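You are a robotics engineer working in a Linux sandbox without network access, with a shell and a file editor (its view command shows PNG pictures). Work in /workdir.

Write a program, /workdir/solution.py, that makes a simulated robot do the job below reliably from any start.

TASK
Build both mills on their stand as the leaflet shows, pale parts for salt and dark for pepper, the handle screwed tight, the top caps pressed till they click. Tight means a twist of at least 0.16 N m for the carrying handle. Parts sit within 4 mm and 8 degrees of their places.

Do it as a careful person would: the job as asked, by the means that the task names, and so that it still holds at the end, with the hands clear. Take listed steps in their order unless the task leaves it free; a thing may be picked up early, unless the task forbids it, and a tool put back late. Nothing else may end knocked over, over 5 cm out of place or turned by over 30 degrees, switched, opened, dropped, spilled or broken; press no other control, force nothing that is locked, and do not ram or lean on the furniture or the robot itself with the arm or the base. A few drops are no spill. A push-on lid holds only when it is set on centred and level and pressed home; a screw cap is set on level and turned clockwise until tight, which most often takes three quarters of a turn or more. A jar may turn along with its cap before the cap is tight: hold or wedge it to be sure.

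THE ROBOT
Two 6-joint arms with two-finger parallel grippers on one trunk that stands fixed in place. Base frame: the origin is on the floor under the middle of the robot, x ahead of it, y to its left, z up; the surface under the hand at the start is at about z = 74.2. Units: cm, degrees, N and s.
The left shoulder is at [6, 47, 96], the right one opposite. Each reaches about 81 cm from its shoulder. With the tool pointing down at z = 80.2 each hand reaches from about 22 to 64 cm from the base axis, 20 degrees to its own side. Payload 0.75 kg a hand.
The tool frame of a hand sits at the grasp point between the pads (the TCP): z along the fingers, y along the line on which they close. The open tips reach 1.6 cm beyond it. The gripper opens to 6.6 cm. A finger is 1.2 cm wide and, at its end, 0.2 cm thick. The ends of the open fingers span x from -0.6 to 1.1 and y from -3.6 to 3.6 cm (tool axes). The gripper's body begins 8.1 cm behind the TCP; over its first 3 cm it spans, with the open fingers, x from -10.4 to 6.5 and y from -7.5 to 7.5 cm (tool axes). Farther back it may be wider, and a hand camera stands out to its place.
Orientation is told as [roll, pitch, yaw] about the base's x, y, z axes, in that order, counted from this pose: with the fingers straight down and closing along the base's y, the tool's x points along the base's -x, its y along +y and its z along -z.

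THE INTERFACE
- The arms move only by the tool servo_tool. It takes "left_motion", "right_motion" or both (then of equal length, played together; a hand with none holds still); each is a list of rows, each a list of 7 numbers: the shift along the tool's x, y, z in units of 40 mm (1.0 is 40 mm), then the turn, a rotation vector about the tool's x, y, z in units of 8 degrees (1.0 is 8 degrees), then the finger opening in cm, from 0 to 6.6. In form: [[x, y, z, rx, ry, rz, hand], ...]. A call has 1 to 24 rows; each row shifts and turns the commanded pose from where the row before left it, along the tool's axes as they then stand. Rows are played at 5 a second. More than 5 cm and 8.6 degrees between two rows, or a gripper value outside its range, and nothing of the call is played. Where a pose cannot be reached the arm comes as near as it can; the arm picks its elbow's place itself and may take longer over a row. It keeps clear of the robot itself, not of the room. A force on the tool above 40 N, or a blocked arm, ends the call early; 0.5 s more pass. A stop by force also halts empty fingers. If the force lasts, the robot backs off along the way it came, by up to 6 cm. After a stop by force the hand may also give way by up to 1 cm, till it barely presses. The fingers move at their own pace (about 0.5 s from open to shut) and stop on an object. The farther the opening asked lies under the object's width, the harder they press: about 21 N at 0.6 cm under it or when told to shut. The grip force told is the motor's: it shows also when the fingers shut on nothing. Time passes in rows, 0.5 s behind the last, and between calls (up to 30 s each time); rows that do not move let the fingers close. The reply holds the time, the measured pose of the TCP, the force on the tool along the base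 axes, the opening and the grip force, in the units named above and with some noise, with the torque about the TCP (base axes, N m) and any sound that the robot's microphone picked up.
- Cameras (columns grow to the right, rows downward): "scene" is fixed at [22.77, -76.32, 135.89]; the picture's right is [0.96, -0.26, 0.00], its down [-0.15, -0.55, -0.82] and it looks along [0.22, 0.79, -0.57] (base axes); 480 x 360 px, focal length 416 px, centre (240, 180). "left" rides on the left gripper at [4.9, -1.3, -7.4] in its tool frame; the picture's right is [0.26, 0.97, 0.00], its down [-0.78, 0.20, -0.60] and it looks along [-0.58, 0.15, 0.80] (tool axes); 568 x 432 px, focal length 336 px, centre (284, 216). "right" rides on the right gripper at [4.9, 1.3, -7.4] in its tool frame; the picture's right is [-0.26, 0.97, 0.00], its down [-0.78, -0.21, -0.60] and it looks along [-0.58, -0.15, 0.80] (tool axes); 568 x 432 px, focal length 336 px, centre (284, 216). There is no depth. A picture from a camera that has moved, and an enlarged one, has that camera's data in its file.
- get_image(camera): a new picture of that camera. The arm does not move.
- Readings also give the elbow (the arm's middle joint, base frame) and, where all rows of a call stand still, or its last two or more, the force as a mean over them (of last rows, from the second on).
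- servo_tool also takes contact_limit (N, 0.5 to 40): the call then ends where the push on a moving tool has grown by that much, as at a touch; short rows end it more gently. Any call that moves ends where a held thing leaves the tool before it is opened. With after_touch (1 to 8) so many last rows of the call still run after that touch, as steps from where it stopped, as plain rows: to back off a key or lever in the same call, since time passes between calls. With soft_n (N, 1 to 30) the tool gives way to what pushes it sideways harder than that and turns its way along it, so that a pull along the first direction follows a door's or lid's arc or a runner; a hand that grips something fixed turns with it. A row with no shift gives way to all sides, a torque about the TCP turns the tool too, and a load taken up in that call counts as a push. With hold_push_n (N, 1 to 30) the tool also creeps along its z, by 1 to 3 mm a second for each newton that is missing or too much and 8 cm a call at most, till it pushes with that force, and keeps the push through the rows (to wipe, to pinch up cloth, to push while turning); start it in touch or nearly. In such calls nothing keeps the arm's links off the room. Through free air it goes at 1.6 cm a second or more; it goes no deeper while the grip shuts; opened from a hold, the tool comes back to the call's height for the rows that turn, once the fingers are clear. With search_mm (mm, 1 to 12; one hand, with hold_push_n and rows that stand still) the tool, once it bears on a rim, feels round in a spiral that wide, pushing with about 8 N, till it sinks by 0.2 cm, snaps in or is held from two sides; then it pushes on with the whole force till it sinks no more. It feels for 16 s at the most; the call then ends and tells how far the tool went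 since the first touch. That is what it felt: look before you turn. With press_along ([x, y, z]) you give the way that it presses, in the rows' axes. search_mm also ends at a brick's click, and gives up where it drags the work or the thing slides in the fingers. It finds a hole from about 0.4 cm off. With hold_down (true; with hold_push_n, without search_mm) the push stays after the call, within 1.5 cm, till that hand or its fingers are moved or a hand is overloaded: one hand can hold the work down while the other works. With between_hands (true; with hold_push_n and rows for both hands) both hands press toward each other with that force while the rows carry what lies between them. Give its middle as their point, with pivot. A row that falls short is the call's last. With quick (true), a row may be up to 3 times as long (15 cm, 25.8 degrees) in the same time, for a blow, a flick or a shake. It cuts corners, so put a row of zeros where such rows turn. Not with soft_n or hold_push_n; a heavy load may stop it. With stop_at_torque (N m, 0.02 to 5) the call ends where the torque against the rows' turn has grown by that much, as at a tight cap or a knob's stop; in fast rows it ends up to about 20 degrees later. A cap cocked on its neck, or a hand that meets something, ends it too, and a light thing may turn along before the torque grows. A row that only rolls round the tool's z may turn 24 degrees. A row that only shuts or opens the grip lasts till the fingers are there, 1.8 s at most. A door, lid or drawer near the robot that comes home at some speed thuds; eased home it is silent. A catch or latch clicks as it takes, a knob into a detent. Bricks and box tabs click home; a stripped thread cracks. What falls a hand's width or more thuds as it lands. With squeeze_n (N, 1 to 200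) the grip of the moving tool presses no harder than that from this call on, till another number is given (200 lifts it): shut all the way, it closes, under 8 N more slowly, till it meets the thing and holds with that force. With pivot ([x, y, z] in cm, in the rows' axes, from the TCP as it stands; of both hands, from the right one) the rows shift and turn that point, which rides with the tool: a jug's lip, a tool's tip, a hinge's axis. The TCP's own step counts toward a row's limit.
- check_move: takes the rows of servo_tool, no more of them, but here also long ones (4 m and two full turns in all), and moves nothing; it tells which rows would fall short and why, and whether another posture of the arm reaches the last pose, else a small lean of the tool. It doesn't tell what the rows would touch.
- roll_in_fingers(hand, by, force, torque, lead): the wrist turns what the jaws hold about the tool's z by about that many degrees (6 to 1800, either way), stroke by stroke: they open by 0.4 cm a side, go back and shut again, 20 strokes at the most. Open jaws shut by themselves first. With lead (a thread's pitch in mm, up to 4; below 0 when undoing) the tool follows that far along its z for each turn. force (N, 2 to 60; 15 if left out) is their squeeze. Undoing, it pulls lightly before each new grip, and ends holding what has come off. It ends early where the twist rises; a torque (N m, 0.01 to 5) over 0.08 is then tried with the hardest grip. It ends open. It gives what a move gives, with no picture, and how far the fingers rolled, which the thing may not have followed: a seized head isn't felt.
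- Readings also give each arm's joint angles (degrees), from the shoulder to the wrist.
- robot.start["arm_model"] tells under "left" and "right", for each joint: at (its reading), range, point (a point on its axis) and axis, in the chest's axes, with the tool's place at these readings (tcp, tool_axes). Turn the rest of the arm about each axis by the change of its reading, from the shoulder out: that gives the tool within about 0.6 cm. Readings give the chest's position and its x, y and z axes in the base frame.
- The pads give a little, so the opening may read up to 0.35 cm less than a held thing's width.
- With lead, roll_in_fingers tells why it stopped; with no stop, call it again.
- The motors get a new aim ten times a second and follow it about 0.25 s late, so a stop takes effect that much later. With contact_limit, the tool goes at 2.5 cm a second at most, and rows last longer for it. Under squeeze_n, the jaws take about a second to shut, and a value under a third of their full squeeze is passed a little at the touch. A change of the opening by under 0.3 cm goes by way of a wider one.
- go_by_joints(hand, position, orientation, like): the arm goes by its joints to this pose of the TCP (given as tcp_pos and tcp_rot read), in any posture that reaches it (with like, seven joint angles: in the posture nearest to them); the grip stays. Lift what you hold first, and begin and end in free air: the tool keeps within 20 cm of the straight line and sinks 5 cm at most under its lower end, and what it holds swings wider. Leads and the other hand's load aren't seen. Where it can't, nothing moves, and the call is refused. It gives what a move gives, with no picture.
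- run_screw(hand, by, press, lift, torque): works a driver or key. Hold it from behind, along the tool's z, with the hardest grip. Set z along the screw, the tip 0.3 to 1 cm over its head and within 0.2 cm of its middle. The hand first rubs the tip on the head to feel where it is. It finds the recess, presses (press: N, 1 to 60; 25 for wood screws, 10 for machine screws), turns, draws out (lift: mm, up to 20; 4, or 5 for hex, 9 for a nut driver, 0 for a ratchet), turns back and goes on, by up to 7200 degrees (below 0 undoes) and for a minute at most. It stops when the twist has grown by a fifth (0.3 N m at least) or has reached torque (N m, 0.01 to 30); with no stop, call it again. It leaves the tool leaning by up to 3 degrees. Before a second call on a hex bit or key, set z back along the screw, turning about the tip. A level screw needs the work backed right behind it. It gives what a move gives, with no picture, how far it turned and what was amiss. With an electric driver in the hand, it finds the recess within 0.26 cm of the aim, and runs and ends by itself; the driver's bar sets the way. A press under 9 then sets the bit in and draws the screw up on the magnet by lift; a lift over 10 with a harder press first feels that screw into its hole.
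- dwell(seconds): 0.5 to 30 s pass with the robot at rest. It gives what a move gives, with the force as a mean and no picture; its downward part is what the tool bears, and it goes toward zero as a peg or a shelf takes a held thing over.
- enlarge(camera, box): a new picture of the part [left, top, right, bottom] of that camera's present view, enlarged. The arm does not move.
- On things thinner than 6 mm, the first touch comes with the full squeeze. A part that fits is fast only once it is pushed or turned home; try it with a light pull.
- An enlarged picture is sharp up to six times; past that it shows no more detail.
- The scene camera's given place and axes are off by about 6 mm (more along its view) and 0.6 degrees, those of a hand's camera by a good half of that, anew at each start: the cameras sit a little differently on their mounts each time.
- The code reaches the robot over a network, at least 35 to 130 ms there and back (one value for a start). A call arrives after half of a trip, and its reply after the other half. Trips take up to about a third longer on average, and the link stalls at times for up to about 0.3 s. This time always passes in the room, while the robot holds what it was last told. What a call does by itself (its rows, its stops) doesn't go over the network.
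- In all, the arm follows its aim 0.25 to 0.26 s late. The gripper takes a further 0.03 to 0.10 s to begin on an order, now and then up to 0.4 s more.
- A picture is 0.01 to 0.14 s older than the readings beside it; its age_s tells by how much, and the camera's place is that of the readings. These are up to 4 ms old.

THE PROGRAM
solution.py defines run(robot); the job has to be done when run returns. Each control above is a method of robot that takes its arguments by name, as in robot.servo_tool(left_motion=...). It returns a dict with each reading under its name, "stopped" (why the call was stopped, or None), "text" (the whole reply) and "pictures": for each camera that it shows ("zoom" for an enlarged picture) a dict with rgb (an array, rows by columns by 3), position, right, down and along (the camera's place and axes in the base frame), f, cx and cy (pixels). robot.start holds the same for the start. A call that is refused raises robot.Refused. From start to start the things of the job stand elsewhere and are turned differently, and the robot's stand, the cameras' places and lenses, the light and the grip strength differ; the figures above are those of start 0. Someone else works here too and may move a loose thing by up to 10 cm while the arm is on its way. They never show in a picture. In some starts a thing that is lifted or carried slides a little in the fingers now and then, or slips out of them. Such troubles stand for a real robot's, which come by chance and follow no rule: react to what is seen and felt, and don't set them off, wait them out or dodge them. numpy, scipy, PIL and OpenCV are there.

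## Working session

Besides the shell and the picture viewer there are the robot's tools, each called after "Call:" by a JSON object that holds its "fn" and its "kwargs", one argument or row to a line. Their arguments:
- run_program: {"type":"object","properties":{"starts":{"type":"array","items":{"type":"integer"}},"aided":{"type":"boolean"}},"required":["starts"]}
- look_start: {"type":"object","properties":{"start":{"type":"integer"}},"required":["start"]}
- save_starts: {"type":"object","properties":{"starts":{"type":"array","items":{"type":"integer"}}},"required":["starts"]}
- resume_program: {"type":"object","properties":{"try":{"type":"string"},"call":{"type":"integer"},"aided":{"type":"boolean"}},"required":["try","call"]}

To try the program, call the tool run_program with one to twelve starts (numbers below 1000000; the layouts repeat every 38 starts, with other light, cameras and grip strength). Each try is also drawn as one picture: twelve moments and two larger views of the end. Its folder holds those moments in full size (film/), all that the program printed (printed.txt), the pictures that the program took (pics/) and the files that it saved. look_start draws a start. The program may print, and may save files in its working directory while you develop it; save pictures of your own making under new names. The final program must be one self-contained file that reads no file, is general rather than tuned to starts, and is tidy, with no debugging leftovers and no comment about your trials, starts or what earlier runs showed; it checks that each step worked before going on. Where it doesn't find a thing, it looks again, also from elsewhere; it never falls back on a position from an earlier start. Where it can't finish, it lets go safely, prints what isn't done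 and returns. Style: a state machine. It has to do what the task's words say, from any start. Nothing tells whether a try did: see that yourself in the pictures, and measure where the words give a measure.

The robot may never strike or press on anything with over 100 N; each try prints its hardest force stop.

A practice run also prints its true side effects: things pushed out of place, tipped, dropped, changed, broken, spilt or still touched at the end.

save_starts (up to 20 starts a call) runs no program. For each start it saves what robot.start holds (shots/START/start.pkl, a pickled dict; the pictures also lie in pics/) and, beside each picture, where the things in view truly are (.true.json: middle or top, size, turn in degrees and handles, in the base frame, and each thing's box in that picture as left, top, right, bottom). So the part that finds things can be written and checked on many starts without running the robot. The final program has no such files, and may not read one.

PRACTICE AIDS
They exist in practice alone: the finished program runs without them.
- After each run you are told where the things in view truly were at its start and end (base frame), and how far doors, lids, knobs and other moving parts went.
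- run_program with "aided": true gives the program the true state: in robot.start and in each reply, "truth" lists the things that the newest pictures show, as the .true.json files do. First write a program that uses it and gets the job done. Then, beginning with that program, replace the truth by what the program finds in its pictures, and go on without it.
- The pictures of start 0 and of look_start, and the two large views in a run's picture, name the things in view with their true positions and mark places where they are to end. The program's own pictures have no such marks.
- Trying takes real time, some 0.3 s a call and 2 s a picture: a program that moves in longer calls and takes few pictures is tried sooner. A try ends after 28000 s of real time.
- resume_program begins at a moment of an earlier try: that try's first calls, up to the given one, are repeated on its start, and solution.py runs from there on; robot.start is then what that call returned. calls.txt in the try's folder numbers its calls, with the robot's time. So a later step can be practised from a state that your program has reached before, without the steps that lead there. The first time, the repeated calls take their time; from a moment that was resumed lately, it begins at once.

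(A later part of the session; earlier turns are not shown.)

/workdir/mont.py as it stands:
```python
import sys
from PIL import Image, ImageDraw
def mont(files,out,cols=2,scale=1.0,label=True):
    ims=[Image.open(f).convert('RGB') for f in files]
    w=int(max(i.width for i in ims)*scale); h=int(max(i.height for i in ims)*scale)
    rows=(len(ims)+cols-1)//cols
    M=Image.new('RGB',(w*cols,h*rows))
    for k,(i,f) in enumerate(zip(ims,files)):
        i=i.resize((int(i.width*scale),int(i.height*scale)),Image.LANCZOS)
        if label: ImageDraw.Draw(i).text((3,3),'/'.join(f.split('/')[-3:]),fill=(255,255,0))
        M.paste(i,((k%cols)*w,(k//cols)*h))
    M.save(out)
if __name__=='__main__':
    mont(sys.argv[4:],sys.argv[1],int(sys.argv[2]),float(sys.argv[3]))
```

```bash
cd /workdir && ls runs/035_start43 runs/035_start43/ck | head -60; ls runs/035_start43/film; cat exp/debug.py; cat exp/r32.py; cat t72.py t34.py dbg.py dev.py
```

```text
runs/035_start43:
calls.txt
ck
film
film.png
out.txt
ov
pics
printed.txt
solution.py

runs/035_start43/ck:
0000_survey.pkl
0041_surveypics.pkl
0042_like.pkl
0044_like.pkl
0046_like.pkl
0048_like.pkl
0051_like.pkl
0053_like.pkl
0055_like.pkl
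0057_like.pkl
0059_like.pkl
0061_like.pkl
0063_like.pkl
0066_like.pkl
0068_like.pkl
0070_like.pkl
0071_approach.pkl
0071_choose.pkl
0073_obs.pkl
0075_grasp.pkl
0075_obs.pkl
0079_carry.pkl
0080_align.pkl
0085_obs.pkl
0088_thread.pkl
0092_engage.pkl
0092_lower.pkl
0092_obs.pkl
0094_regrip.pkl
0097_obs.pkl
0100_obs.pkl
0101_screw.pkl
0110_regrip.pkl
0113_obs.pkl
0116_obs.pkl
0118_screw.pkl
0127_regrip.pkl
0130_obs.pkl
0133_obs.pkl
0135_screw.pkl
0144_regrip.pkl
0147_obs.pkl
0150_obs.pkl
0152_screw.pkl
0161_regrip.pkl
0164_obs.pkl
0167_obs.pkl
0169_screw.pkl
00_0s.png
01_43s.png
02_101s.png
03_198s.png
04_274s.png
05_382s.png
06_524s.png
07_734s.png
08_960s.png
09_1190s.png
10_1393s.png
11_1615s.png
import glob, pickle, builtins, os, time, traceback, sys
np.set_printoptions(precision=2,suppress=True,linewidth=200)
_out=open('out.txt','w')
def log(*a): builtins.print(*a,file=_out,flush=True)
def print(*a): log('PRINT',*a)
class Spy:
    def __init__(s,robot): s.__dict__.update(robot=robot,start=robot.start,Refused=robot.Refused,n=0,last=None,truth=robot.start.get('truth'),known={})
    def __getattr__(s,name):
        def call(**k):
            r=getattr(s.robot,name)(**k); s.n+=1; s.last=r
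            if r.get('truth'): s.truth=r['truth']
            if r.get('stopped') or r.get('heard'): log('   !!',s.n,name,r.get('stopped'),r.get('heard'))
            return r
        return call
def overlay(pic,things):
    im=pic.rgb.copy(); im[pic.blind>0,2]=np.minimum(im[pic.blind>0,2].astype(int)+35,255)
    for t in things:
        for u in Outline(pic,t,things,7.0).uv: cv2.circle(im,tuple(int(v) for v in np.round(u*8)),7,(255,0,0),-1,cv2.LINE_AA,3)
    return im if pic.camera.parent is None else im[::-1,::-1]
def truth_of(job,thing):
    c=[t for t in job.rig.robot.truth or [] if t['name'].split()[-1]==thing.kind]
    if not c: return ''
    t=min(c,key=lambda t:norm(t['centre']-thing.middle)); return 'true %s tilt %s err %s'%(t['centre'],t['tilt'],thing.middle-t['centre'])
os.makedirs('ov',exist_ok=True); os.makedirs('ck',exist_ok=True)
FITS=[0]; _fit=Belief.fit
def fit(self,*a,**k): FITS[0]+=1; return _fit(self,*a,**k)
Belief.fit=fit
_observe=Job.observe
def observe(self,pictures,subjects):
    part=self.part; n=self.rig.robot.n; b=part.pose; f0=FITS[0]; things=self.kit.things
    if DUMP: checkpoint(self,'obs',([(p.f,p.centre,p.camera,cv2.imencode('.png',p.blind)[1]) for p in pictures],subjects))
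    r=_observe(self,pictures,subjects)
    for i,p in enumerate(pictures): cv2.imwrite('ov/%04d_%d.jpg'%(n,i),overlay(p,things)[:,:,::-1])
    log('   see',n,'x%d'%(FITS[0]-f0),'%.2f'%r,''.join(self.rig.cameras[p.camera][0] for p in pictures),*['%s:%s'%(t.kind,'/'.join('%.2f(%d)'%(o.support(),len(o)) for o in (Outline(p,t,things) for p in pictures))) for t in subjects],'moved',part.pose.p-b.p,'tilt %.1f'%part.tilt,truth_of(self,part))
    return r
Job.observe=observe
_settle=Rig.settle
def settle(self,arm,goal,point=np.zeros(3),**k):
    n=self.robot.n; e0=arm.tool.pose.out(point)-goal.out(point); r=_settle(self,arm,goal,point,**k)
    log('   settle',n,'+%d'%(self.robot.n-n),e0,'->',arm.tool.pose.out(point)-goal.out(point),np.degrees(arm.tool.pose.minus(goal)[3:]),r); return r
Rig.settle=settle
_play=Rig.play
def play(self,arm,postures,*a,**k):
    try: return _play(self,arm,postures,*a,**k)
    except Trouble: log('   TEXT',self.reply['text'].replace('\n',' | ')[:1500]); raise
    finally: log('      play',self.robot.n,arm.side[0],len(postures),'err',arm.joints.pose.p-arm.kinematics.pose(postures[-1]).p,np.degrees(arm.posture-postures[-1]),'F',self.reply[arm.side+'_ft_force'],'M',self.reply[arm.side+'_ft_torque'],'w',arm.width,self.reply[arm.side+'_grasp_force'])
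Rig.play=play
_parts=Survey.find_parts
def find_parts(self,*a):
    n=self.rig.robot.n
    with open('ck/%04d_surveypics.pkl'%n,'wb') as f: Pick(f).dump((self.rig,self.kit,a[:3],[(cv2.imencode('.png',p.rgb)[1],p.f,p.centre,p.camera,{k:v for k,v in p.readings.items() if k!='pictures'},cv2.imencode('.png',p.blind)[1]) for p in self.pictures]))
    _parts(self,*a); things=self.kit.things
    for i,p in enumerate(self.pictures): cv2.imwrite('ov/%04d_s%02d.jpg'%(n,i),overlay(p,things)[:,:,::-1])
    log('   FOUND',n,*['%s(%.1f,%.1f,%.1f%s) %.2f/%.1f'%(t.kind,*t.pose.p[:2],t.pose.p[2]-TABLE,' tilt %.0f'%t.tilt if t.tilt>4 else '',support(self.pictures,[t],things),t.shade) for t in things])
Survey.find_parts=find_parts
_bears=Job.bears_out
def bears_out(self,thing):
    n=self.rig.robot.n; SH.clear(); r=_bears(self,thing); log('   BEARS',n,thing.kind,thing.pose.p,'tilt %.0f'%thing.tilt,np.array(SH),r); return r
SH=[]; _like=Job.likeness
def likeness(self,picture,thing):
    p=picture; checkpoint(self,'like',(cv2.imencode('.png',p.rgb)[1],p.f,p.centre,p.camera,cv2.imencode('.png',p.blind)[1],thing))
    SH.append(_like(self,picture,thing)); return SH[-1]
Job.likeness=likeness
Job.bears_out=bears_out
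DUMP=True
class Pick(pickle.Pickler):
    def persistent_id(s,o):
        if isinstance(o,Spy): return 'robot'
        if isinstance(o,dict) and 'rgb' in o and 'along' in o: return 'lens %s %r %r %r'%(np.shape(o['rgb']),float(o['f']),float(o['cx']),float(o['cy']))
    def reducer_override(s,o):
        if isinstance(o,type) and globals().get(o.__name__) is o and o.__module__!='builtins' and not o.__module__.startswith(('scipy','collections','itertools')): return eval,('__import__("builtins").NS["%s"]'%o.__name__,)
        if isinstance(o,Shape): return eval,('__import__("builtins").NS["SHAPES"]["%s"]'%[k for k,v in SHAPES.items() if v is o][0],)
        return NotImplemented
builtins.NS=globals()
def checkpoint(job,name,extra=None):
    with open('ck/%04d_%s.pkl'%(job.rig.robot.n,name),'wb') as f: Pick(f).dump((job,name,job.rig.robot.n,extra))
def unpickle(path,spy=None):
    def persistent(i):
        if i=='robot': return spy
        shape,rest=i[5:].split(') '); f,cx,cy=map(float,rest.split()); return dict(rgb=np.zeros(eval(shape+')'),np.uint8),f=f,cx=cx,cy=cy,along=0)
    u=pickle.Unpickler(open(path,'rb')); u.persistent_load=persistent; return u.load()
def restore(path,spy):
    job,name,n,extra=unpickle(path,spy); spy.n=n; return job,getattr(job,name)
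def drive(job,state,stop=lambda job,state:False):
    t0=time.time()
    try:
        while state and not stop(job,state):
            log(job.rig.robot.n,state.__name__,job.kit.todo[0][:] if job.kit.todo else '','t=%.0f real=%.0f cpu=%.0f'%(job.rig.reply['t'],time.time()-t0,time.process_time()))
            checkpoint(job,state.__name__); name=state.__name__; state=job.advance(state)
            if name=='choose' and state.__name__=='approach': log('   plan',job.arm.side,job.part.kind,job.part.pose.p,'lean %.0f heading %.0f'%(np.degrees(np.arccos(-job.grip.axis[2])),bearing(job.facing[:,0])),'' if job.goal.step else 'ASIDE %s'%job.goal.point,[(t.kind,s[:]) for t,s in job.errands.items()])
    except Exception: log(traceback.format_exc()); builtins.print(traceback.format_exc()[-300:])
    log('END',job.rig.robot.n,len(job.kit.todo),time.strftime('%H:%M:%S'))
def run(robot):
    log('START',time.strftime('%H:%M:%S'))
    job=Job(Spy(robot)); drive(job,job.survey)
def run(robot):
    job,state=restore('/workdir/runs/031_start21/ck/0095_engage.pkl',Spy(robot))
    drive(job,state,lambda job,state:len(job.kit.todo)<16)
from t34 import *
for f in sys.argv[1:]:
    s,args=survey_of(f); kit=s.kit; t0=time.time()
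    n=int(f.split('_start')[1].split('/')[0])
    tr=[t for t in layout(n)]
    rej=[]
    def bo(thing):
        ok=any(t['name'].split()[-1]==thing.kind and norm((np.array(t['centre'])-thing.middle)[:2])<1.3 for t in tr)
        return ok
    old=S.Survey.find_rack
    def fr(self):
        for sp in [t for t in kit.loose if t.kind=='spindle']:
            r=search(self.pictures, "rack", standing(headings=range(0, 180, 4)), around(sp.pose.p, 11), self.kit.things)
            print('   spindle',sp.pose.p,'%.3f'%pinpoint(self.pictures,'spindle',sp.pose,kit.things).score,'sup %.2f'%support(self.pictures,[sp],kit.things),'base %.2f'%np.mean([o.support(3.5) for o in (Outline(p,sp,kit.things) for p in self.pictures) if len(o)>20]),'racks',[(round(x.score,3),x.thing.pose.p[:2]) for x in r[:2]])
        for r in kit.racks: print('   old',r.pose.p,'%.3f'%pinpoint(self.pictures,'rack',r.pose,kit.things).score)
        old(self)
    S.Survey.find_rack=fr
    print(f)
    s.find_parts(*args,bo); S.Survey.find_rack=old
    print('   %.0fs'%(time.time()-t0))
from dbg import *
import resource,time
def survey_of(path):
    rig,kit,args,enc=load(path); pics=[]
    for rgb,f,c,cam,readings,blind in enc:
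        p=Picture(dict(rgb=cv2.imdecode(rgb,1),f=f,cx=c[0]+.5,cy=c[1]+.5),cam,readings); p.blind=cv2.imdecode(blind,0); pics.append(p)
    return Survey(rig,kit,pics),args
if __name__=='__main__':
    print(resource.getrusage(0).ru_maxrss/1e3)
    s,args=survey_of(sys.argv[1]); t=time.time()
    s.find_parts(*args); print(time.time()-t,resource.getrusage(0).ru_maxrss/1e3)
    things=s.kit.things
    print(*['%s(%.1f,%.1f,%.1f%s) %.2f/%.1f'%(t.kind,*t.pose.p[:2],t.pose.p[2]-TABLE,' tilt %.0f'%t.tilt if t.tilt>4 else '',support(s.pictures,[t],things),t.shade) for t in things])
import sys,pickle,builtins,os,glob
from dev import *
import S
builtins.NS=vars(S)
def load(path):
    def persistent(i):
        if i=='robot': return None
        shape,rest=i[5:].split(') '); f,cx,cy=map(float,rest.split()); return dict(rgb=np.zeros(eval(shape+')'),np.uint8),f=f,cx=cx,cy=cy,along=0)
    u=pickle.Unpickler(open(glob.glob(path)[0],'rb')); u.persistent_load=persistent
    return u.load()
import pickle, numpy as np, cv2, json
from scipy.spatial.transform import Rotation as Rot
from PIL import Image
def camR(p): return np.array([p['right'],p['down'],p['along']]).T
def proj(p,X,R=None,C=None):
    R=camR(p) if R is None else R; C=p['position'] if C is None else C
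    Q=(np.asarray(X,float)-C)@R
    return np.stack([p['cx']+p['f']*Q[...,0]/Q[...,2],p['cy']+p['f']*Q[...,1]/Q[...,2]],-1),Q[...,2]
def circ(c,r,z,n=48):
    a=np.linspace(0,2*np.pi,n,endpoint=False); return np.stack([c[0]+r*np.cos(a),c[1]+r*np.sin(a),z+0*a],1)
def tile(ims,out,cols):
    h=max(i.shape[0] for i in ims); w=max(i.shape[1] for i in ims); rows=(len(ims)+cols-1)//cols
    M=np.zeros((h*rows,w*cols,3),np.uint8)
    for k,i in enumerate(ims):
        if i.ndim==2: i=np.dstack([i]*3)
        M[(k//cols)*h:(k//cols)*h+i.shape[0],(k%cols)*w:(k%cols)*w+i.shape[1]]=i
    Image.fromarray(M).save(out)
def loadpic(path):
    p=json.load(open(path.replace('.png','.json')))
    p={k:(np.array(v) if isinstance(v,list) else v) for k,v in p.items()}
    p['rgb']=np.array(Image.open(path).convert('RGB')); return p
import build
open('/workdir/tmp/S.py','w').write(build.source())
import sys; sys.path.insert(0,'/workdir/tmp')
import S
from S import *
np.set_printoptions(precision=2,suppress=True,linewidth=160)
def truth_things(T):
    out=[]
    for t in T:
        k=t['name'].split()[-1]; c=t['centre']; h=SHAPES[k].height
        z=c[2]-h/2
        if abs(z-TABLE)<0.11 and t['foot_top_z'][0]>74.05: z=TABLE
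        th=Thing(k,Pose([c[0],c[1],z],turn_z(t['yaw']))); th.name=t['name']; th.tilt=t['tilt']; out.append(th)
    return out
class FakeRobot:
    def __init__(s,start): s.start=start
def start_of(n): return pickle.load(open(f'/workdir/shots/{n}/start.pkl','rb'))
def prior(kind): return deviations(0.1,0.03,2 if kind=='head' else 0.15,0.4 if kind in('stand','rack') else 0.01)
def cam_pose(p):
    u,_,v=np.linalg.svd(camR(p)); return Pose(p['position'],u@v)
def draw(pic,things,scale=1,others=(),flip=False,col=(255,0,0),spacing=5.0):
    im=cv2.resize(pic.rgb,None,fx=scale,fy=scale,interpolation=cv2.INTER_CUBIC)
    b=cv2.resize(pic.blind,None,fx=scale,fy=scale,interpolation=cv2.INTER_NEAREST)>0
    im[b,2]=np.minimum(im[b,2].astype(int)+50,255)
    for t in things:
        o=Outline(pic,t,list(things)+list(others),spacing)
        for u in o.uv: cv2.circle(im,tuple(int(v) for v in np.round(((u+0.5)*scale-0.5)*8)),6,col,-1,cv2.LINE_AA,3)
    return np.ascontiguousarray(im[::-1,::-1]) if flip else im
def finger_mask(rgb):
    m=(rgb.max(2)<48).astype(np.uint8); m=cv2.morphologyEx(m,cv2.MORPH_OPEN,np.ones((9,9),np.uint8))
    n,l=cv2.connectedComponents(m); keep=[k for k in set(l[-1])|set(l[:,0])|set(l[:,-1]) if k]
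    return cv2.dilate(np.isin(l,keep).astype(np.uint8),np.ones((9,9),np.uint8))
R0=np.diag([-1.,1,-1])
def tcp_of(r,s): return Pose(r[s+'_tcp_pos'],Rot.from_euler('xyz',r[s+'_tcp_rot'],degrees=True).as_matrix()@R0)
import glob
def layout(n):
    T={}
    for f in glob.glob(f'/workdir/shots/{n%38}/pics/*.true.json'):
        j=json.load(open(f)); j=j if isinstance(j,list) else j.get('things',j)
        for t in j: T[t['name'],tuple(t['centre'])]=t
    return [t for t in T.values()]
```

```bash
cd /workdir && cat src/c_vision.py | sed -n 1,345p
```

```text
# --------------------------------------------------------------------------------------
# Fitting shapes and cameras to the edges in pictures
# --------------------------------------------------------------------------------------

class Frame:
    """A pose that is known relative to a parent frame."""

    def __init__(self, local=Pose(), parent=None):
        self.local, self.parent = local, parent

    @property
    def pose(self):
        return self.parent.pose @ self.local if self.parent else self.local

    def lineage(self):
        return [self] + (self.parent.lineage() if self.parent else [])

    def twists(self):
        """How each of the six numbers of `local` moves space: shift at the origin, and spin."""
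        axes = (self.parent.pose.R if self.parent else np.eye(3)).T
        return np.block([[axes, 0 * axes], [np.cross(self.pose.p, axes), axes]]).T


class Thing(Frame):
    def __init__(self, kind, local, parent=None, shade=0.0):
        super().__init__(local, parent)
        self.kind, self.shape, self.shade = kind, SHAPES[kind], shade

    @property
    def middle(self):
        return self.pose.out(UP * self.shape.height / 2)

    @property
    def top(self):
        return self.pose.out(UP * self.shape.height)

    @property
    def tilt(self):
        return np.degrees(np.arccos(np.clip(self.pose.axis[2], -1, 1)))

    def distance(self, points):
        return self.shape.distance(self.pose.into(points))

    def spheres(self, pose=None):
        spheres = self.shape.spheres()
        return np.c_[(pose or self.pose).out(spheres[:, :3]), spheres[:, 3]]


class Picture:
    """An image and the frame of its camera; `blind` marks where the robot is in the way."""

    def __init__(self, data, camera, readings=None):
        self.readings = readings
        self.rgb, self.f = np.asarray(data["rgb"], np.uint8), float(data["f"])
        self.centre = np.array([data["cx"], data["cy"]]) - 0.5
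        self.camera, self.pose = camera, camera.pose
        self.size = np.array(self.rgb.shape[1::-1])
        self.blind = np.zeros(self.rgb.shape[:2], np.uint8)
        self.tone = cv2.GaussianBlur(np.log(self.rgb.astype(np.float32) + 30), (0, 0), 0.8)
        self.ridges = {}

    def cover(self, corners, margin):
        """Mark the image of a convex body as blind."""
        q = self.pose.into(corners + margin * np.sign(corners - corners.mean(0)))
        near, far = q[q[:, 2] <= 0.5], q[q[:, 2] > 0.5]
        if len(far):
            share = (far[:, None, 2:] - 0.5) / (far[:, None, 2:] - near[:, 2:])
            q = np.vstack([far, (far[:, None] + share * (near - far[:, None])).reshape(-1, 3)])
            uv = np.clip(self.centre + self.f * q[:, :2] / q[:, 2:], -30000, 30000)
            cv2.fillConvexPoly(self.blind, cv2.convexHull(np.round(uv).astype(np.int32)), 1)

    def project(self, points):
        q = self.pose.into(points)
        return self.centre + self.f * q[..., :2] / np.maximum(q[..., 2:], 0.1), q[..., 2]

    def shows(self, points, margin=3):
        uv, depth = self.project(points)
        inside = (depth > 1) & (uv > margin).all(-1) & (uv < self.size - 1 - margin).all(-1)
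        ij = np.clip(np.round(uv), 0, self.size - 1).astype(int)
        return inside & (self.blind[ij[..., 1], ij[..., 0]] == 0)

    def sample(self, image, uv):
        uv = np.asarray(uv, np.float32)
        return cv2.remap(image, uv[..., 0], uv[..., 1], cv2.INTER_LINEAR, borderMode=cv2.BORDER_REPLICATE)

    def ridge_maps(self, blur):
        """For eight directions, how much more edge (per cent) there is at each pixel than round about."""
        if blur not in self.ridges:
            gx, gy = (cv2.Sobel(self.tone, cv2.CV_32F, *order, scale=1 / 8) for order in ((1, 0), (0, 1)))
            xx, xy, yy = (gx * gx).mean(2), (gx * gy).mean(2), (gy * gy).mean(2)
            strength, angle = np.sqrt(xx + yy), 0.5 * np.arctan2(2 * xy, xx - yy)
            grid = np.dstack(np.meshgrid(np.arange(self.size[0]), np.arange(self.size[1])))
            across = np.dstack([np.cos(angle), np.sin(angle)])
            crest = np.maximum(self.sample(strength, grid + across), self.sample(strength, grid - across)) <= strength
            strength = crest * (self.blind == 0) * strength ** 2 / (strength ** 2 + EDGE ** 2)
            maps = []
            for k in range(8):
                lines = (strength * np.cos(angle - k * np.pi / 8) ** 16).astype(np.float32)
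                near = np.minimum(cv2.GaussianBlur(lines, (0, 0), blur) * 2.5 * blur, 1)
                maps.append(near - cv2.blur(near, (int(6 * blur) * 2 + 1,) * 2))
            self.ridges[blur] = np.round(100 * np.array(maps)).astype(np.int8)
        return self.ridges[blur]


EDGE = 0.016


class Outline:
    """The edges of one thing that a picture should show."""

    def __init__(self, picture, thing, others=(), spacing=5.0, whole=False):
        self.picture, self.thing = picture, thing
        eye, pose = picture.pose.p, thing.pose
        step = max(spacing * norm(thing.middle - eye) / picture.f, 0.06)
        local, tangents = thing.shape.edges(pose.into(eye), step)
        points = pose.out(local)
        seen = picture.shows(points) | whole
        for other in [thing] + [other for other in others if other is not thing]:
            if seen.any() and in_line(eye, thing, other):
                place = other.pose
                seen[seen] = ~other.shape.hides(place.into(points[seen]), place.into(eye))
        self.points, tangents = points[seen], unit(tangents[seen]) @ pose.R.T
        self.uv, self.depth = picture.project(self.points)
        self.slack = np.hypot(0.6, 0.015 * picture.f / self.depth)
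        self.along = unit(picture.project(self.points + 0.01 * tangents)[0] - self.uv)
        self.across = self.along[:, ::-1] * [1, -1]

    def __len__(self):
        return len(self.points)

    def peaks(self, reach):
        """Offsets (pixels) and weights of the picture's edges across each point."""
        t = np.arange(-reach - 2, reach + 3)
        line = self.uv[:, None] + t[None, :, None] * self.across[:, None]
        tone = sum(self.picture.sample(self.picture.tone, line + k * self.along[:, None]) for k in (-1.5, 0, 1.5)) / 3
        slope = np.sqrt(((tone[:, 2:] - tone[:, :-2]) ** 2).mean(2)) / 2
        left, mid, right = slope[:, :-2], slope[:, 1:-1], slope[:, 2:]
        weight = np.where((mid > left) & (mid >= right), mid ** 2 / (mid ** 2 + EDGE ** 2), 0)
        weight *= self.picture.sample(self.picture.blind, line[:, 2:-2]) == 0
        offset = t[2:-2] + np.clip(0.5 * (right - left) / np.maximum(2 * mid - left - right, 1e-9), -0.5, 0.5)
        return offset, weight * (0.5 + 0.5 * mid / (mid.max(1, keepdims=True) + 1e-9))

    def pull(self):
        """How far each point goes across its edge (pixels) per cm that it moves."""
        pose = self.picture.pose
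        q = pose.into(self.points)
        slope = np.c_[self.across, -(self.across * q[:, :2]).sum(1) / q[:, 2]] * self.picture.f / q[:, 2:]
        return slope @ pose.R.T

    def support(self, up_to=np.inf):
        """The share of the points, up to a height on the thing, that lie on an edge of the picture."""
        chosen = self.thing.pose.into(self.points)[:, 2] < up_to
        if not chosen.any():
            return 0.0
        offset, weight = self.peaks(4)
        hits = (weight * np.exp(-0.5 * (offset / (1.6 * self.slack[:, None])) ** 2)).max(1)
        return float(hits[chosen].mean()) / self.thing.shape.clarity


def support(pictures, things, others=(), unseen=0.0):
    """The same share for several things and pictures; `unseen` if they show hardly anything of them."""
    outlines = [Outline(picture, thing, others) for picture in pictures for thing in things]
    weights = np.array([len(outline) / (len(outline) + 40) for outline in outlines])
    if weights.sum() <= 0.25:
        return unseen
    return float(weights @ [outline.support() for outline in outlines] / weights.sum())


def weakest_support(pictures, thing, others):
    """The share in the picture that speaks most against a thing; a few points say little."""
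    outlines = [Outline(picture, thing, others) for picture in pictures]
    return min((len(outline) * outline.support() + 25 * 0.65) / (len(outline) + 25) for outline in outlines)


def in_line(eye, thing, other):
    a, b = thing.middle - eye, other.middle - eye
    size_a, size_b = (np.hypot(t.shape.radius, t.shape.height / 2) for t in (thing, other))
    if norm(a) < size_a or norm(b) < size_b:
        return True
    return unit(a) @ unit(b) > np.cos(np.arcsin(size_a / norm(a)) + np.arcsin(size_b / norm(b)))


def direction_bins(across):
    return np.round(np.arctan2(across[:, 1], across[:, 0]) * 8 / np.pi).astype(int) % 8


def shift_scores(picture, uv, across, reach, blur, weights=None):
    """The edge evidence for the points when all are shifted alike, by up to `reach` pixels."""
    maps = picture.ridge_maps(blur)
    weights = np.ones(len(uv)) if weights is None else weights
    scores = np.zeros((2 * reach + 1, 2 * reach + 1), np.float32)
    width, height = picture.size
    for (u, v), k, w in zip(np.round(uv).astype(int).tolist(), direction_bins(across), weights):
        u0, u1, v0, v1 = max(u - reach, 0), min(u + reach + 1, width), max(v - reach, 0), min(v + reach + 1, height)
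        if u0 < u1 and v0 < v1:
            scores[v0 - v + reach:v1 - v + reach, u0 - u + reach:u1 - u + reach] += w * maps[k, v0:v1, u0:u1]
    return scores / max(100 * weights.sum(), 1e-9)


def deviations(xy, z, tilt, yaw):
    """A covariance from standard deviations in cm and degrees."""
    return np.diag(np.r_[xy, xy, z, np.radians([tilt, tilt, yaw])] ** 2)


class Belief:
    """One Gaussian over all uncertain frames: joint offsets, cameras and things."""

    def __init__(self):
        self.span, self.P = {}, np.zeros((0, 0))

    def loosen(self, frame, covariance, keep=1.0):
        """Add doubt about a frame; with keep=0, forget what was known of it."""
        if frame not in self.span:
            self.span[frame] = slice(len(self.P), len(self.P) + 6)
            self.P = np.pad(self.P, (0, 6))
        span = self.span[frame]
        self.P[span] *= keep
        self.P[:, span] *= keep
        self.P[span, span] += covariance

    def forget(self, frame):
        gone = self.span.pop(frame)
        self.P = np.delete(np.delete(self.P, gone, 0), gone, 1)
        self.span = {other: slice(6 * k, 6 * k + 6) for k, other in enumerate(self.span)}

    def saved(self):
        return {frame: frame.local for frame in self.span}, self.P.copy()

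    def restore(self, saved):
        for frame, local in saved[0].items():
            frame.local = local
        self.P[:len(saved[1]), :len(saved[1])] = saved[1]

    def links(self, frame, other):
        """The state's columns that move `frame` relative to `other`, and their twists."""
        mine, theirs = frame.lineage(), other.lineage() if other else []
        moving = [(f, 1) for f in mine if f not in theirs] + [(f, -1) for f in theirs if f not in mine]
        moving = [(f, sign) for f, sign in moving if f in self.span]
        columns = np.array([i for f, _ in moving for i in range(self.span[f].start, self.span[f].stop)], int)
        return columns, np.hstack([np.zeros((6, 0))] + [sign * f.twists() for f, sign in moving])

    def spread(self, frame, other, point):
        """The covariance of a point of `frame`, as seen from `other`."""
        columns, twists = self.links(frame, other)
        moves = twists[:3] + np.cross(twists[3:].T, point).T
        return moves @ self.P[np.ix_(columns, columns)] @ moves.T

    def blur(self, outline, frame, other):
        """By how many pixels an outline may be off through the doubt between two frames."""
        spread = self.spread(frame, other, outline.points.mean(0))
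        axes = outline.picture.pose.R[:, :2]
        return np.sqrt(np.linalg.eigvalsh(axes.T @ spread @ axes)[-1] + 1e-9) * outline.picture.f / outline.depth.mean()

    def fit(self, pictures, things, coarse=()):
        """Update the belief so that the things' outlines lie on the pictures' edges."""
        start, gone = self.saved()[0], np.zeros(len(self.P))
        for stage in (self.seek_together, self.seek_singly, *coarse, 3.0, 1.7, 1.0):
            views = []
            for picture in pictures:
                picture.pose = picture.camera.pose
                outlines = (Outline(picture, thing, things) for thing in things)
                views.append([outline for outline in outlines if len(outline) > 5])
            outlines = sum(views, [])
            if not outlines:
                return
            if callable(stage):
                shifts = [shift for view in views if view for shift in stage(view)]
                if not any(shift.any() for shift in shifts):
                    continue
                edges, widths = [(shift[:, None], np.ones((len(shift), 1))) for shift in shifts], [100.0]
            else:
                edges = [o.peaks(int(min(3 * stage * o.slack.max() + 2, 60))) for o in outlines]
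                widths = stage * np.geomspace(1.2, 0.7, 5)
            gone, normal = self.solve(outlines, edges, widths, gone)
            for frame, span in self.span.items():
                frame.local = start[frame].moved(gone[span])
        self.P -= self.P @ np.linalg.solve(np.eye(len(gone)) + normal @ self.P, normal @ self.P)
        self.P = (self.P + self.P.T) / 2
        for picture in pictures:
            picture.pose = picture.camera.pose

    def solve(self, outlines, edges, widths, gone):
        """The most likely state, each outline point being drawn softly to the edges near it."""
        rows = []
        for outline in outlines:
            columns, twists = self.links(outline.thing, outline.picture.camera)
            pull = outline.pull()
            rows.append((columns, np.c_[pull, np.cross(outline.points, pull)] @ twists))
        total = gone
        for width in widths:
            normal, right = np.zeros_like(self.P), np.zeros(len(gone))
            for outline, (offset, weight), (columns, jacobian) in zip(outlines, edges, rows):
                miss = offset - (jacobian @ (total - gone)[columns])[:, None]
                near = weight * np.exp(-0.5 * (miss / (width * 1.5 * outline.slack[:, None])) ** 2)
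                found = near.sum(1)
                aim = (near * offset).sum(1) / (found + 1e-12) + jacobian @ gone[columns]
                w = found / (found + 0.25) / (outline.slack ** 2 * np.clip(width, 1, 3) * (1 + len(found) / 25))
                normal[np.ix_(columns, columns)] += jacobian.T @ (jacobian * w[:, None])
                right[columns] += jacobian.T @ (w * aim)
            total = self.P @ np.linalg.solve(np.eye(len(gone)) + normal @ self.P, right)
        return total, normal

    def seek_together(self, outlines):
        """Offsets across the outlines from shifting and rolling those of the standing things alike."""
        picture = outlines[0].picture
        loose = [o for o in outlines if o.thing.parent not in picture.camera.lineage()] or outlines
        blur = np.median([self.blur(o, o.thing, picture.camera) for o in loose])
        if blur < 2.5:
            return [np.zeros(len(o)) for o in outlines]
        uv, across = np.vstack([o.uv for o in loose]), np.vstack([o.across for o in loose])
        weights = np.concatenate([np.full(len(o), (len(o) + 25) ** -0.5) for o in loose])
        middle, every = uv.mean(0), len(uv) // 500 + 1
        step = 2.5 / norm(uv - middle, axis=1).mean()
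        count = int(min(1.5 * blur / picture.f, 0.12) / step)
        tries = []
        for roll in np.arange(-count, count + 1) * step:
            spin = turn(UP * roll)[:2, :2]
            rolled = middle + (uv - middle) @ spin
            tries.append((*best_shift(picture, rolled[::every], across[::every], blur, weights[::every]), spin))
        _, shift, spin = max(tries, key=lambda t: t[0])
        return [((middle + (o.uv - middle) @ spin + shift - o.uv) * o.across).sum(1) * (o in loose) for o in outlines]

    def seek_singly(self, outlines):
        """Offsets across the outlines from shifting each doubtful thing by itself."""
        offsets = []
        for o in outlines:
            blur = min(self.blur(o, o.thing, other) for other in (o.thing.parent, o.picture.camera))
            offsets.append(o.across @ (best_shift(o.picture, o.uv, o.across, blur)[1] if blur > 2.5 else np.zeros(2)))
        return offsets


def best_shift(picture, uv, across, blur, weights=None):
    """The score and the size of the shift that puts points on edges, if `blur` pixels are to be expected."""
    reach = int(min(3 * blur + 2, 110))
    steps = np.arange(-reach, reach + 1)
    unlikeliness = 0.008 * (steps[:, None] ** 2 + steps ** 2) / blur ** 2
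    scores = shift_scores(picture, uv, across, reach, 2.0, weights) - unlikeliness
    v, u = np.unravel_index(scores.argmax(), scores.shape)
    return scores[v, u], steps[[u, v]].astype(float)
```

```bash
cd /workdir && grep -n "PRINT\|!!\|END\|BEARS\|FOUND" runs/035_start43/out.txt | cut -c1-260 | head -40; ls runs/035_start43/ck/*surveypics*; grep -n "PRINT\|!!\|END" runs/033_start27/out.txt | cut -c1-200 | head; ls runs/033_start27/ck/*surveypics*; python3 mont.py tmp/m1.png 2 1.0 runs/035_start43/film/11_*.png runs/033_start27/film/11_*.png
```

```text
31:   BEARS 41 spindle [58.52  1.91 74.75] tilt 0 [0.8  0.7  0.69 0.64 0.7  0.62 0.79] True
40:   BEARS 56 spindle [60.38 -3.79 74.75] tilt 0 [0.69 0.53 0.5  0.52 0.67 0.56 0.58] True
41:   FOUND 41 stand(48.7,-3.3,0.0) 0.78/0.0 rack(60.5,-3.8,-0.0) 0.79/0.0 collar(41.8,14.5,0.0) 0.74/4.8 head(37.1,-23.3,0.1) 0.84/4.3 handle(50.4,-22.4,0.0) 0.78/4.3 head(51.2,18.1,0.0) 0.73/5.0 collar(35.4,-5.9,0.0) 0.71/4.8 ring(34.7,13.7,0.1) 0.65/5.1 cap
360:PRINT Trouble in 'carry': the spindle slipped out
391:   BEARS 443 spindle [60.44 -3.87 74.55] tilt 0 [0.78 0.6  0.59 0.59 0.74 0.71 0.75] True
400:   BEARS 458 spindle [39.91 24.32 74.15] tilt 0 [0.4  0.25 0.15 0.22 0.25 0.29 0.26] False
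406:   BEARS 473 spindle [73.28  0.4  74.15] tilt 0 [0.2  0.25 0.1  0.18] False
413:   BEARS 482 spindle [70.66 10.75 74.15] tilt 0 [0.2  0.3  0.21 0.39 0.21] False
422:   BEARS 493 spindle [49.65  3.73 76.37] tilt 0 [0.43 0.24 0.28 0.22 0.28 0.22 0.32] False
431:   BEARS 508 spindle [49.65  4.22 77.87] tilt 0 [0.33 0.32 0.24 0.26 0.27 0.23 0.29] False
440:   BEARS 523 spindle [49.87  3.98 80.02] tilt 1 [0.34 0.15 0.17 0.15 0.18 0.24 0.14] False
441:   FOUND 443 stand(48.8,-3.3,-0.0) 0.77/0.0 rack(60.5,-3.9,-0.0) 0.78/0.0 handle(49.6,-3.3,2.4) 0.74/4.3 foot(49.5,4.0,1.7) 0.51/4.7 foot(49.5,-10.7,1.6) 0.59/4.7 head(37.0,-23.4,0.1) 0.85/4.3 collar(41.8,14.5,-0.0) 0.73/4.8 collar(35.4,-6.0,0.0) 0.70/4.8 
443:PRINT Trouble in 'choose': no spindle is found
472:   BEARS 578 spindle [60.52 -3.93 74.61] tilt 0 [0.77 0.6  0.59 0.58 0.74 0.69 0.75] True
481:   BEARS 593 spindle [39.84 23.83 74.75] tilt 0 [0.37 0.23 0.18 0.18 0.3  0.21 0.26] False
482:   FOUND 578 stand(48.8,-3.4,-0.0) 0.77/0.0 rack(60.5,-3.9,-0.0) 0.78/0.0 handle(49.6,-3.3,2.4) 0.75/4.3 foot(49.5,4.0,1.7) 0.52/4.7 foot(49.5,-10.7,1.6) 0.61/4.7 head(37.1,-23.4,0.1) 0.84/4.3 collar(41.9,14.5,-0.0) 0.74/4.8 cap(31.8,23.1,-0.1) 0.75/4.8 he
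484:PRINT Trouble in 'choose': no spindle is found
513:   BEARS 648 spindle [60.45 -3.95 74.75] tilt 0 [0.78 0.59 0.57 0.57 0.74 0.7  0.75] True
514:   FOUND 648 stand(48.8,-3.4,-0.0) 0.77/0.0 rack(60.5,-3.9,-0.0) 0.78/0.0 handle(49.6,-3.4,2.4) 0.75/4.3 foot(49.5,4.0,1.7) 0.52/4.7 foot(49.5,-10.7,1.6) 0.61/4.7 head(37.0,-23.4,0.1) 0.85/4.3 collar(41.9,14.4,-0.0) 0.72/5.0 cap(29.2,9.7,0.0) 0.74/4.7 ring
516:PRINT Trouble in 'choose': no spindle is found
545:   BEARS 703 spindle [60.46 -3.95 74.55] tilt 0 [0.78 0.59 0.6  0.59 0.75 0.72 0.75] True
552:   BEARS 718 spindle [ 35.72 -32.82  74.75] tilt 0 [0.23 0.2  0.23 0.2  0.2 ] False
561:   BEARS 729 spindle [39.91 24.04 74.15] tilt 0 [0.4  0.28 0.18 0.17 0.26 0.22 0.26] False
568:   BEARS 744 spindle [72.82  0.26 74.15] tilt 0 [0.3  0.26 0.11 0.17 0.22] False
569:   FOUND 703 stand(48.8,-3.4,-0.0) 0.75/0.0 rack(60.5,-3.9,-0.0) 0.78/0.0 handle(49.6,-3.4,2.4) 0.74/4.3 foot(49.6,4.0,1.6) 0.51/4.7 foot(49.6,-10.7,1.6) 0.61/4.7 head(37.1,-23.4,0.1) 0.85/4.3 collar(41.9,14.5,-0.0) 0.73/4.9 cap(31.8,23.1,-0.1) 0.76/4.8 co
571:PRINT Trouble in 'choose': no spindle is found
599:   BEARS 793 spindle [60.45 -3.95 74.75] tilt 0 [0.76 0.59 0.57 0.58 0.74 0.72 0.74] True
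606:   BEARS 808 spindle [73.74 -9.71 74.15] tilt 0 [0.35 0.21 0.24 0.24 0.33] False
615:   BEARS 819 spindle [39.91 23.9  74.15] tilt 0 [0.4  0.26 0.21 0.18 0.26 0.21 0.24] False
622:   BEARS 834 spindle [ 35.72 -32.61  74.15] tilt 0 [0.21 0.18 0.18 0.2  0.18] False
623:   FOUND 793 stand(48.8,-3.4,0.0) 0.77/0.0 rack(60.5,-3.9,-0.0) 0.78/0.0 handle(49.6,-3.4,2.4) 0.74/4.3 foot(49.6,4.0,1.7) 0.52/4.7 foot(49.6,-10.7,1.6) 0.61/4.7 head(37.1,-23.4,0.1) 0.83/4.3 collar(41.9,14.4,-0.0) 0.73/4.9 collar(35.4,-6.0,0.0) 0.73/4.8 c
625:PRINT Trouble in 'choose': no spindle is found
654:   BEARS 885 spindle [60.46 -3.9  74.61] tilt 0 [0.77 0.59 0.6  0.57 0.74 0.68 0.75] True
661:   BEARS 900 spindle [70.53 10.75 74.15] tilt 0 [0.25 0.3  0.2  0.39 0.21] False
670:   BEARS 911 spindle [39.91 24.16 74.15] tilt 0 [0.4  0.24 0.17 0.15 0.27 0.22 0.27] False
671:   FOUND 885 stand(48.8,-3.4,-0.0) 0.77/0.0 rack(60.5,-3.9,-0.0) 0.77/0.0 handle(49.6,-3.4,2.4) 0.73/4.3 foot(49.6,4.0,1.6) 0.51/4.7 foot(49.6,-10.7,1.6) 0.60/4.7 head(37.1,-23.4,0.1) 0.85/4.3 collar(41.9,14.5,-0.0) 0.73/4.9 collar(35.4,-6.0,-0.0) 0.71/4.8
673:PRINT Trouble in 'choose': no spindle is found
677:PRINT Not done: salt spindle, pepper spindle, salt spring, pepper spring, salt ring, pepper ring, salt barrel, pepper barrel, salt collar, pepper collar, salt head, pepper head, salt cap, pepper cap
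678:END 927 14 09:05:55
runs/035_start43/ck/0041_surveypics.pkl
runs/035_start43/ck/0443_surveypics.pkl
runs/035_start43/ck/0578_surveypics.pkl
runs/035_start43/ck/0648_surveypics.pkl
runs/035_start43/ck/0703_surveypics.pkl
runs/035_start43/ck/0793_surveypics.pkl
runs/035_start43/ck/0885_surveypics.pkl
409:PRINT Trouble in 'inspect': the spindle is not seen where it should be
492:PRINT Trouble in 'choose': no spindle is found
525:PRINT Trouble in 'choose': no spindle is found
574:PRINT Trouble in 'choose': no spindle is found
626:PRINT Trouble in 'choose': no spindle is found
670:PRINT Trouble in 'choose': no spindle is found
718:PRINT Trouble in 'choose': no spindle is found
722:PRINT Not done: pepper spindle, salt spring, pepper spring, salt ring, pepper ring, salt barrel, pepper barrel, salt collar, pepper collar, salt head, pepper head, salt cap, pepper cap
723:END 971 13 06:19:43
runs/033_start27/ck/0042_surveypics.pkl
runs/033_start27/ck/0494_surveypics.pkl
runs/033_start27/ck/0630_surveypics.pkl
runs/033_start27/ck/0687_surveypics.pkl
runs/033_start27/ck/0769_surveypics.pkl
runs/033_start27/ck/0854_surveypics.pkl
runs/033_start27/ck/0930_surveypics.pkl
```

View /workdir/tmp/m1.png

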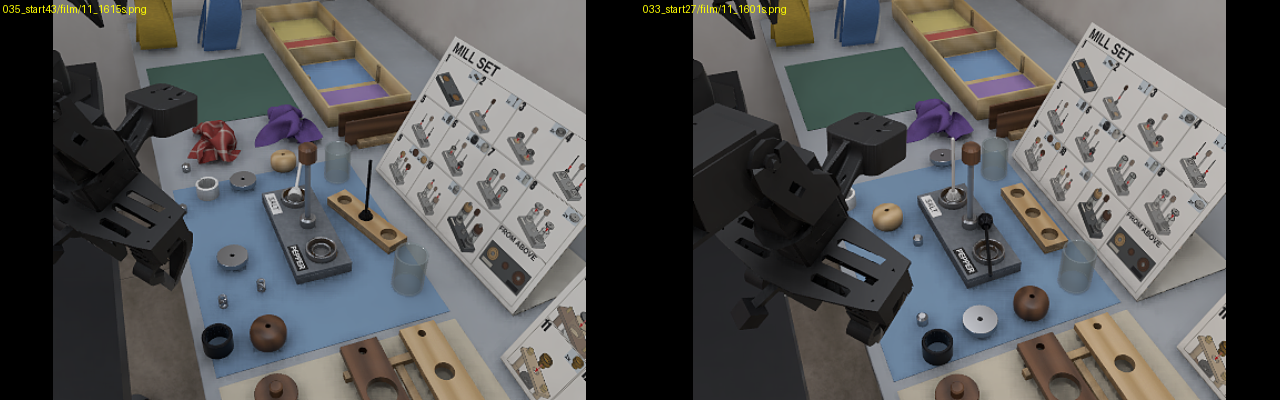

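```bash
cd /workdir && sed -n 345,362p runs/035_start43/out.txt | cut -c1-260; sed -n 395,410p runs/033_start27/out.txt | cut -c1-260; nproc; free -g | head -2; cat src/d_kin.py | tail -20; python3 mont.py tmp/m1.png 3 0.9 runs/035_start43/ov/0443_s0[0-9].jpg runs/035_start43/ov/0443_s1[0-1].jpg
```

```text
   plan left spindle [58.57  1.83 74.54] lean 40 heading -61  [('ring', ('ring', 'pepper'))]
388 approach ('spindle', 'salt') t=586 real=865 cpu=85
      play 389 r 17 err [-0.16 -0.08  0.17] [ 0.03 -0.7   0.17  0.07  0.04  0.38] F [6.8, 6.8, 4.1] M [0.14, -0.27, -0.06] w 6.59 0.1
      play 390 l 21 err [-0.06 -0.04 -0.04] [-0.06  0.14 -0.29  0.24  0.41 -0.43] F [-1.5, 1.6, 4.0] M [0.11, 0.31, -0.08] w 2.81 0.0
   see 391 x1 0.65 l spindle:0.65(53) moved [-0.02 -0.02 -0.06] tilt 0.1 true [58.7, 1.3, 81.5] tilt 0 err [-0.16  0.5  -0.22]
      play 392 l 6 err [-0.06 -0.1   0.29] [-0.05 -0.01 -0.58  0.09  0.75 -0.3 ] F [-15.9, 11.9, 1.1] M [-0.05, 0.01, 0.0] w 2.81 0.1
   see 393 x1 0.66 l spindle:0.66(57) moved [ 0.   -0.04  0.23] tilt 0.2 true [58.7, 1.3, 81.5] tilt 0 err [-0.12  0.46  0.01]
393 grasp ('spindle', 'salt') t=599 real=876 cpu=86
      play 395 l 4 err [ 0.05 -0.09  0.16] [-0.02  0.17 -0.63  0.08  0.39 -0.28] F [-6.8, 5.5, 1.8] M [0.07, 0.17, -0.08] w 2.81 0.2
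      play 396 l 2 err [ 0.03 -0.07 -0.01] [-0.07  0.02  0.06  0.03 -0.35  0.08] F [-1.6, 0.4, 2.5] M [-0.15, -0.19, 0.14] w 2.81 0.1
   settle 395 +1 [ 0.05 -0.11  0.15] -> [ 0.04 -0.08 -0.01] [ 0.04 -0.15 -0.21] True
      play 398 l 6 err [-0.19  0.23 -1.19] [ 0.05  0.2   1.5  -0.13 -0.69  0.31] F [-1.6, 0.3, -7.2] M [-0.2, -0.18, 0.12] w 0.47 30.7
398 carry ('spindle', 'salt') t=606 real=882 cpu=86
   TEXT t: 608.9 | left_tcp_pos: [49.78, 3.29, 92.33] | left_tcp_rot: [0.2, -41.9, -46.0] | left_ft_force: [2.4, -0.6, 4.7] | left_ft_torque: [0.17, 0.22, 0.0] | left_width: 0.2 | left_grasp_force: 31.0 | left_joint angles: [44.8, 31.4, 0.0, 80.6, 1.5, 26.1, -
      play 399 l 11 err [-0.04 -0.11  0.73] [-0.19 -0.7   0.09  0.59 -0.15 -0.37] F [2.4, -0.6, 4.7] M [0.17, 0.22, 0.0] w 0.2 31.0
PRINT Trouble in 'carry': the spindle slipped out
399 recover ('spindle', 'salt') t=609 real=885 cpu=86
      play 403 l 6 err [ 0.04 -0.01  0.03] [-0.1  -0.03  0.08  0.79 -0.26 -0.75] F [11.1, -10.2, -2.2] M [-0.23, -0.16, -0.03] w 2.8 0.0
      play 440 r 2 err [-0.25 -0.22 -0.7 ] [-0.02  0.34  0.64  0.27 -0.16 -1.28] F [3.0, -1.5, 5.0] M [0.25, -0.02, 0.08] w 0.52 25.9
      play 441 r 2 err [-0.21 -0.22 -0.65] [-0.05  0.34  0.34 -0.67 -0.09  0.63] F [3.0, -1.2, -6.0] M [0.01, 0.01, 0.16] w 0.51 26.0
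      play 442 r 2 err [-0.08  0.08 -0.13] [ 0.13  0.14 -0.21 -0.75 -0.04  1.04] F [1.4, 0.0, -7.4] M [-0.01, 0.06, 0.19] w 0.52 26.2
      play 443 r 2 err [-0.05  0.12  0.01] [ 0.11  0.07 -0.05  0.23  0.07 -0.35] F [10.8, 4.7, -7.1] M [-0.04, 0.03, 0.21] w 0.51 26.4
      play 444 r 2 err [-0.18 -0.07 -0.06] [ 0.05 -0.22  0.52  0.35 -0.08 -0.64] F [11.3, 5.4, -6.4] M [0.03, 0.03, 0.23] w 0.51 26.2
   settle 439 +5 [0.46 0.97 1.66] -> [-0.15 -0.09 -0.07] [-0.11  0.02  1.49] False
444 thread ('spindle', 'pepper') t=678 real=1145 cpu=86
      play 445 r 4 err [-0.06  0.09  0.4 ] [ 0.14 -0.51 -0.03 -0.75 -0.12  0.69] F [0.6, -1.3, 5.2] M [0.13, 0.04, 0.2] w 0.51 26.5
445 lower ('spindle', 'pepper') t=679 real=1147 cpu=86
      play 446 r 2 err [-0.08  0.04 -0.01] [ 0.1  -0.06  0.07 -0.12 -0.09  0.21] F [-2.4, -0.8, 4.2] M [-0.06, -0.14, -0.31] w 0.52 26.1
446 release ('spindle', 'pepper') t=680 real=1148 cpu=86
      play 449 r 6 err [-0.2   0.23 -0.06] [ 0.4  -0.01  0.09  0.14 -0.25 -0.21] F [8.9, 5.3, -5.7] M [-0.16, -0.12, -0.25] w 2.8 0.0
449 inspect ('spindle', 'pepper') t=684 real=1152 cpu=86
   see 451 x3 0.26 rl spindle:0.32(68)/0.21(131) moved [-0.02 -0.01  0.25] tilt 1.0 true [49.3, -7.0, 78.0] tilt 89 err [ 0.08 -0.03  4.97]
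PRINT Trouble in 'inspect': the spindle is not seen where it should be
451 recover ('spindle', 'pepper') t=684 real=1156 cpu=87
2
               total        used        free      shared  buff/cache   available
Mem:               3           0           3           0           0           3
    def jacobian(self, q):
        tool, points, axes = self.chain(q)
        return np.c_[np.cross(axes, tool.p - points), axes].T

    def slack(self, pose):
        """How much farther the wrist could reach, in cm."""
        return self.upper + self.fore - norm(pose.p - self.hand * pose.axis - self.shoulder)

    def solve(self, pose):
        """The joint angles for a pose, with the wrist bent the usual way; None if out of reach."""
        to_wrist = pose.p - self.hand * pose.axis - self.shoulder
        far = norm(to_wrist)
        if not 12 < far < self.upper + self.fore:
            return None
        bend = np.arccos((far ** 2 - self.upper ** 2 - self.fore ** 2) / (2 * self.upper * self.fore))
        rise = np.arccos(to_wrist[2] / far) - np.arcsin(self.fore * np.sin(bend) / far)
        q = np.array([np.arctan2(to_wrist[1], to_wrist[0]), rise - self.crank, bend + self.crank, 0, 0, 0])
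        W = (turn(UP * q[0]) @ turn_y(q[1] + q[2])).T @ pose.R
        q[3:] = np.arctan2(W[1, 2], W[0, 2]), np.arccos(np.clip(W[2, 2], -1, 1)), np.arctan2(W[2, 1], -W[2, 0])
        return q
```

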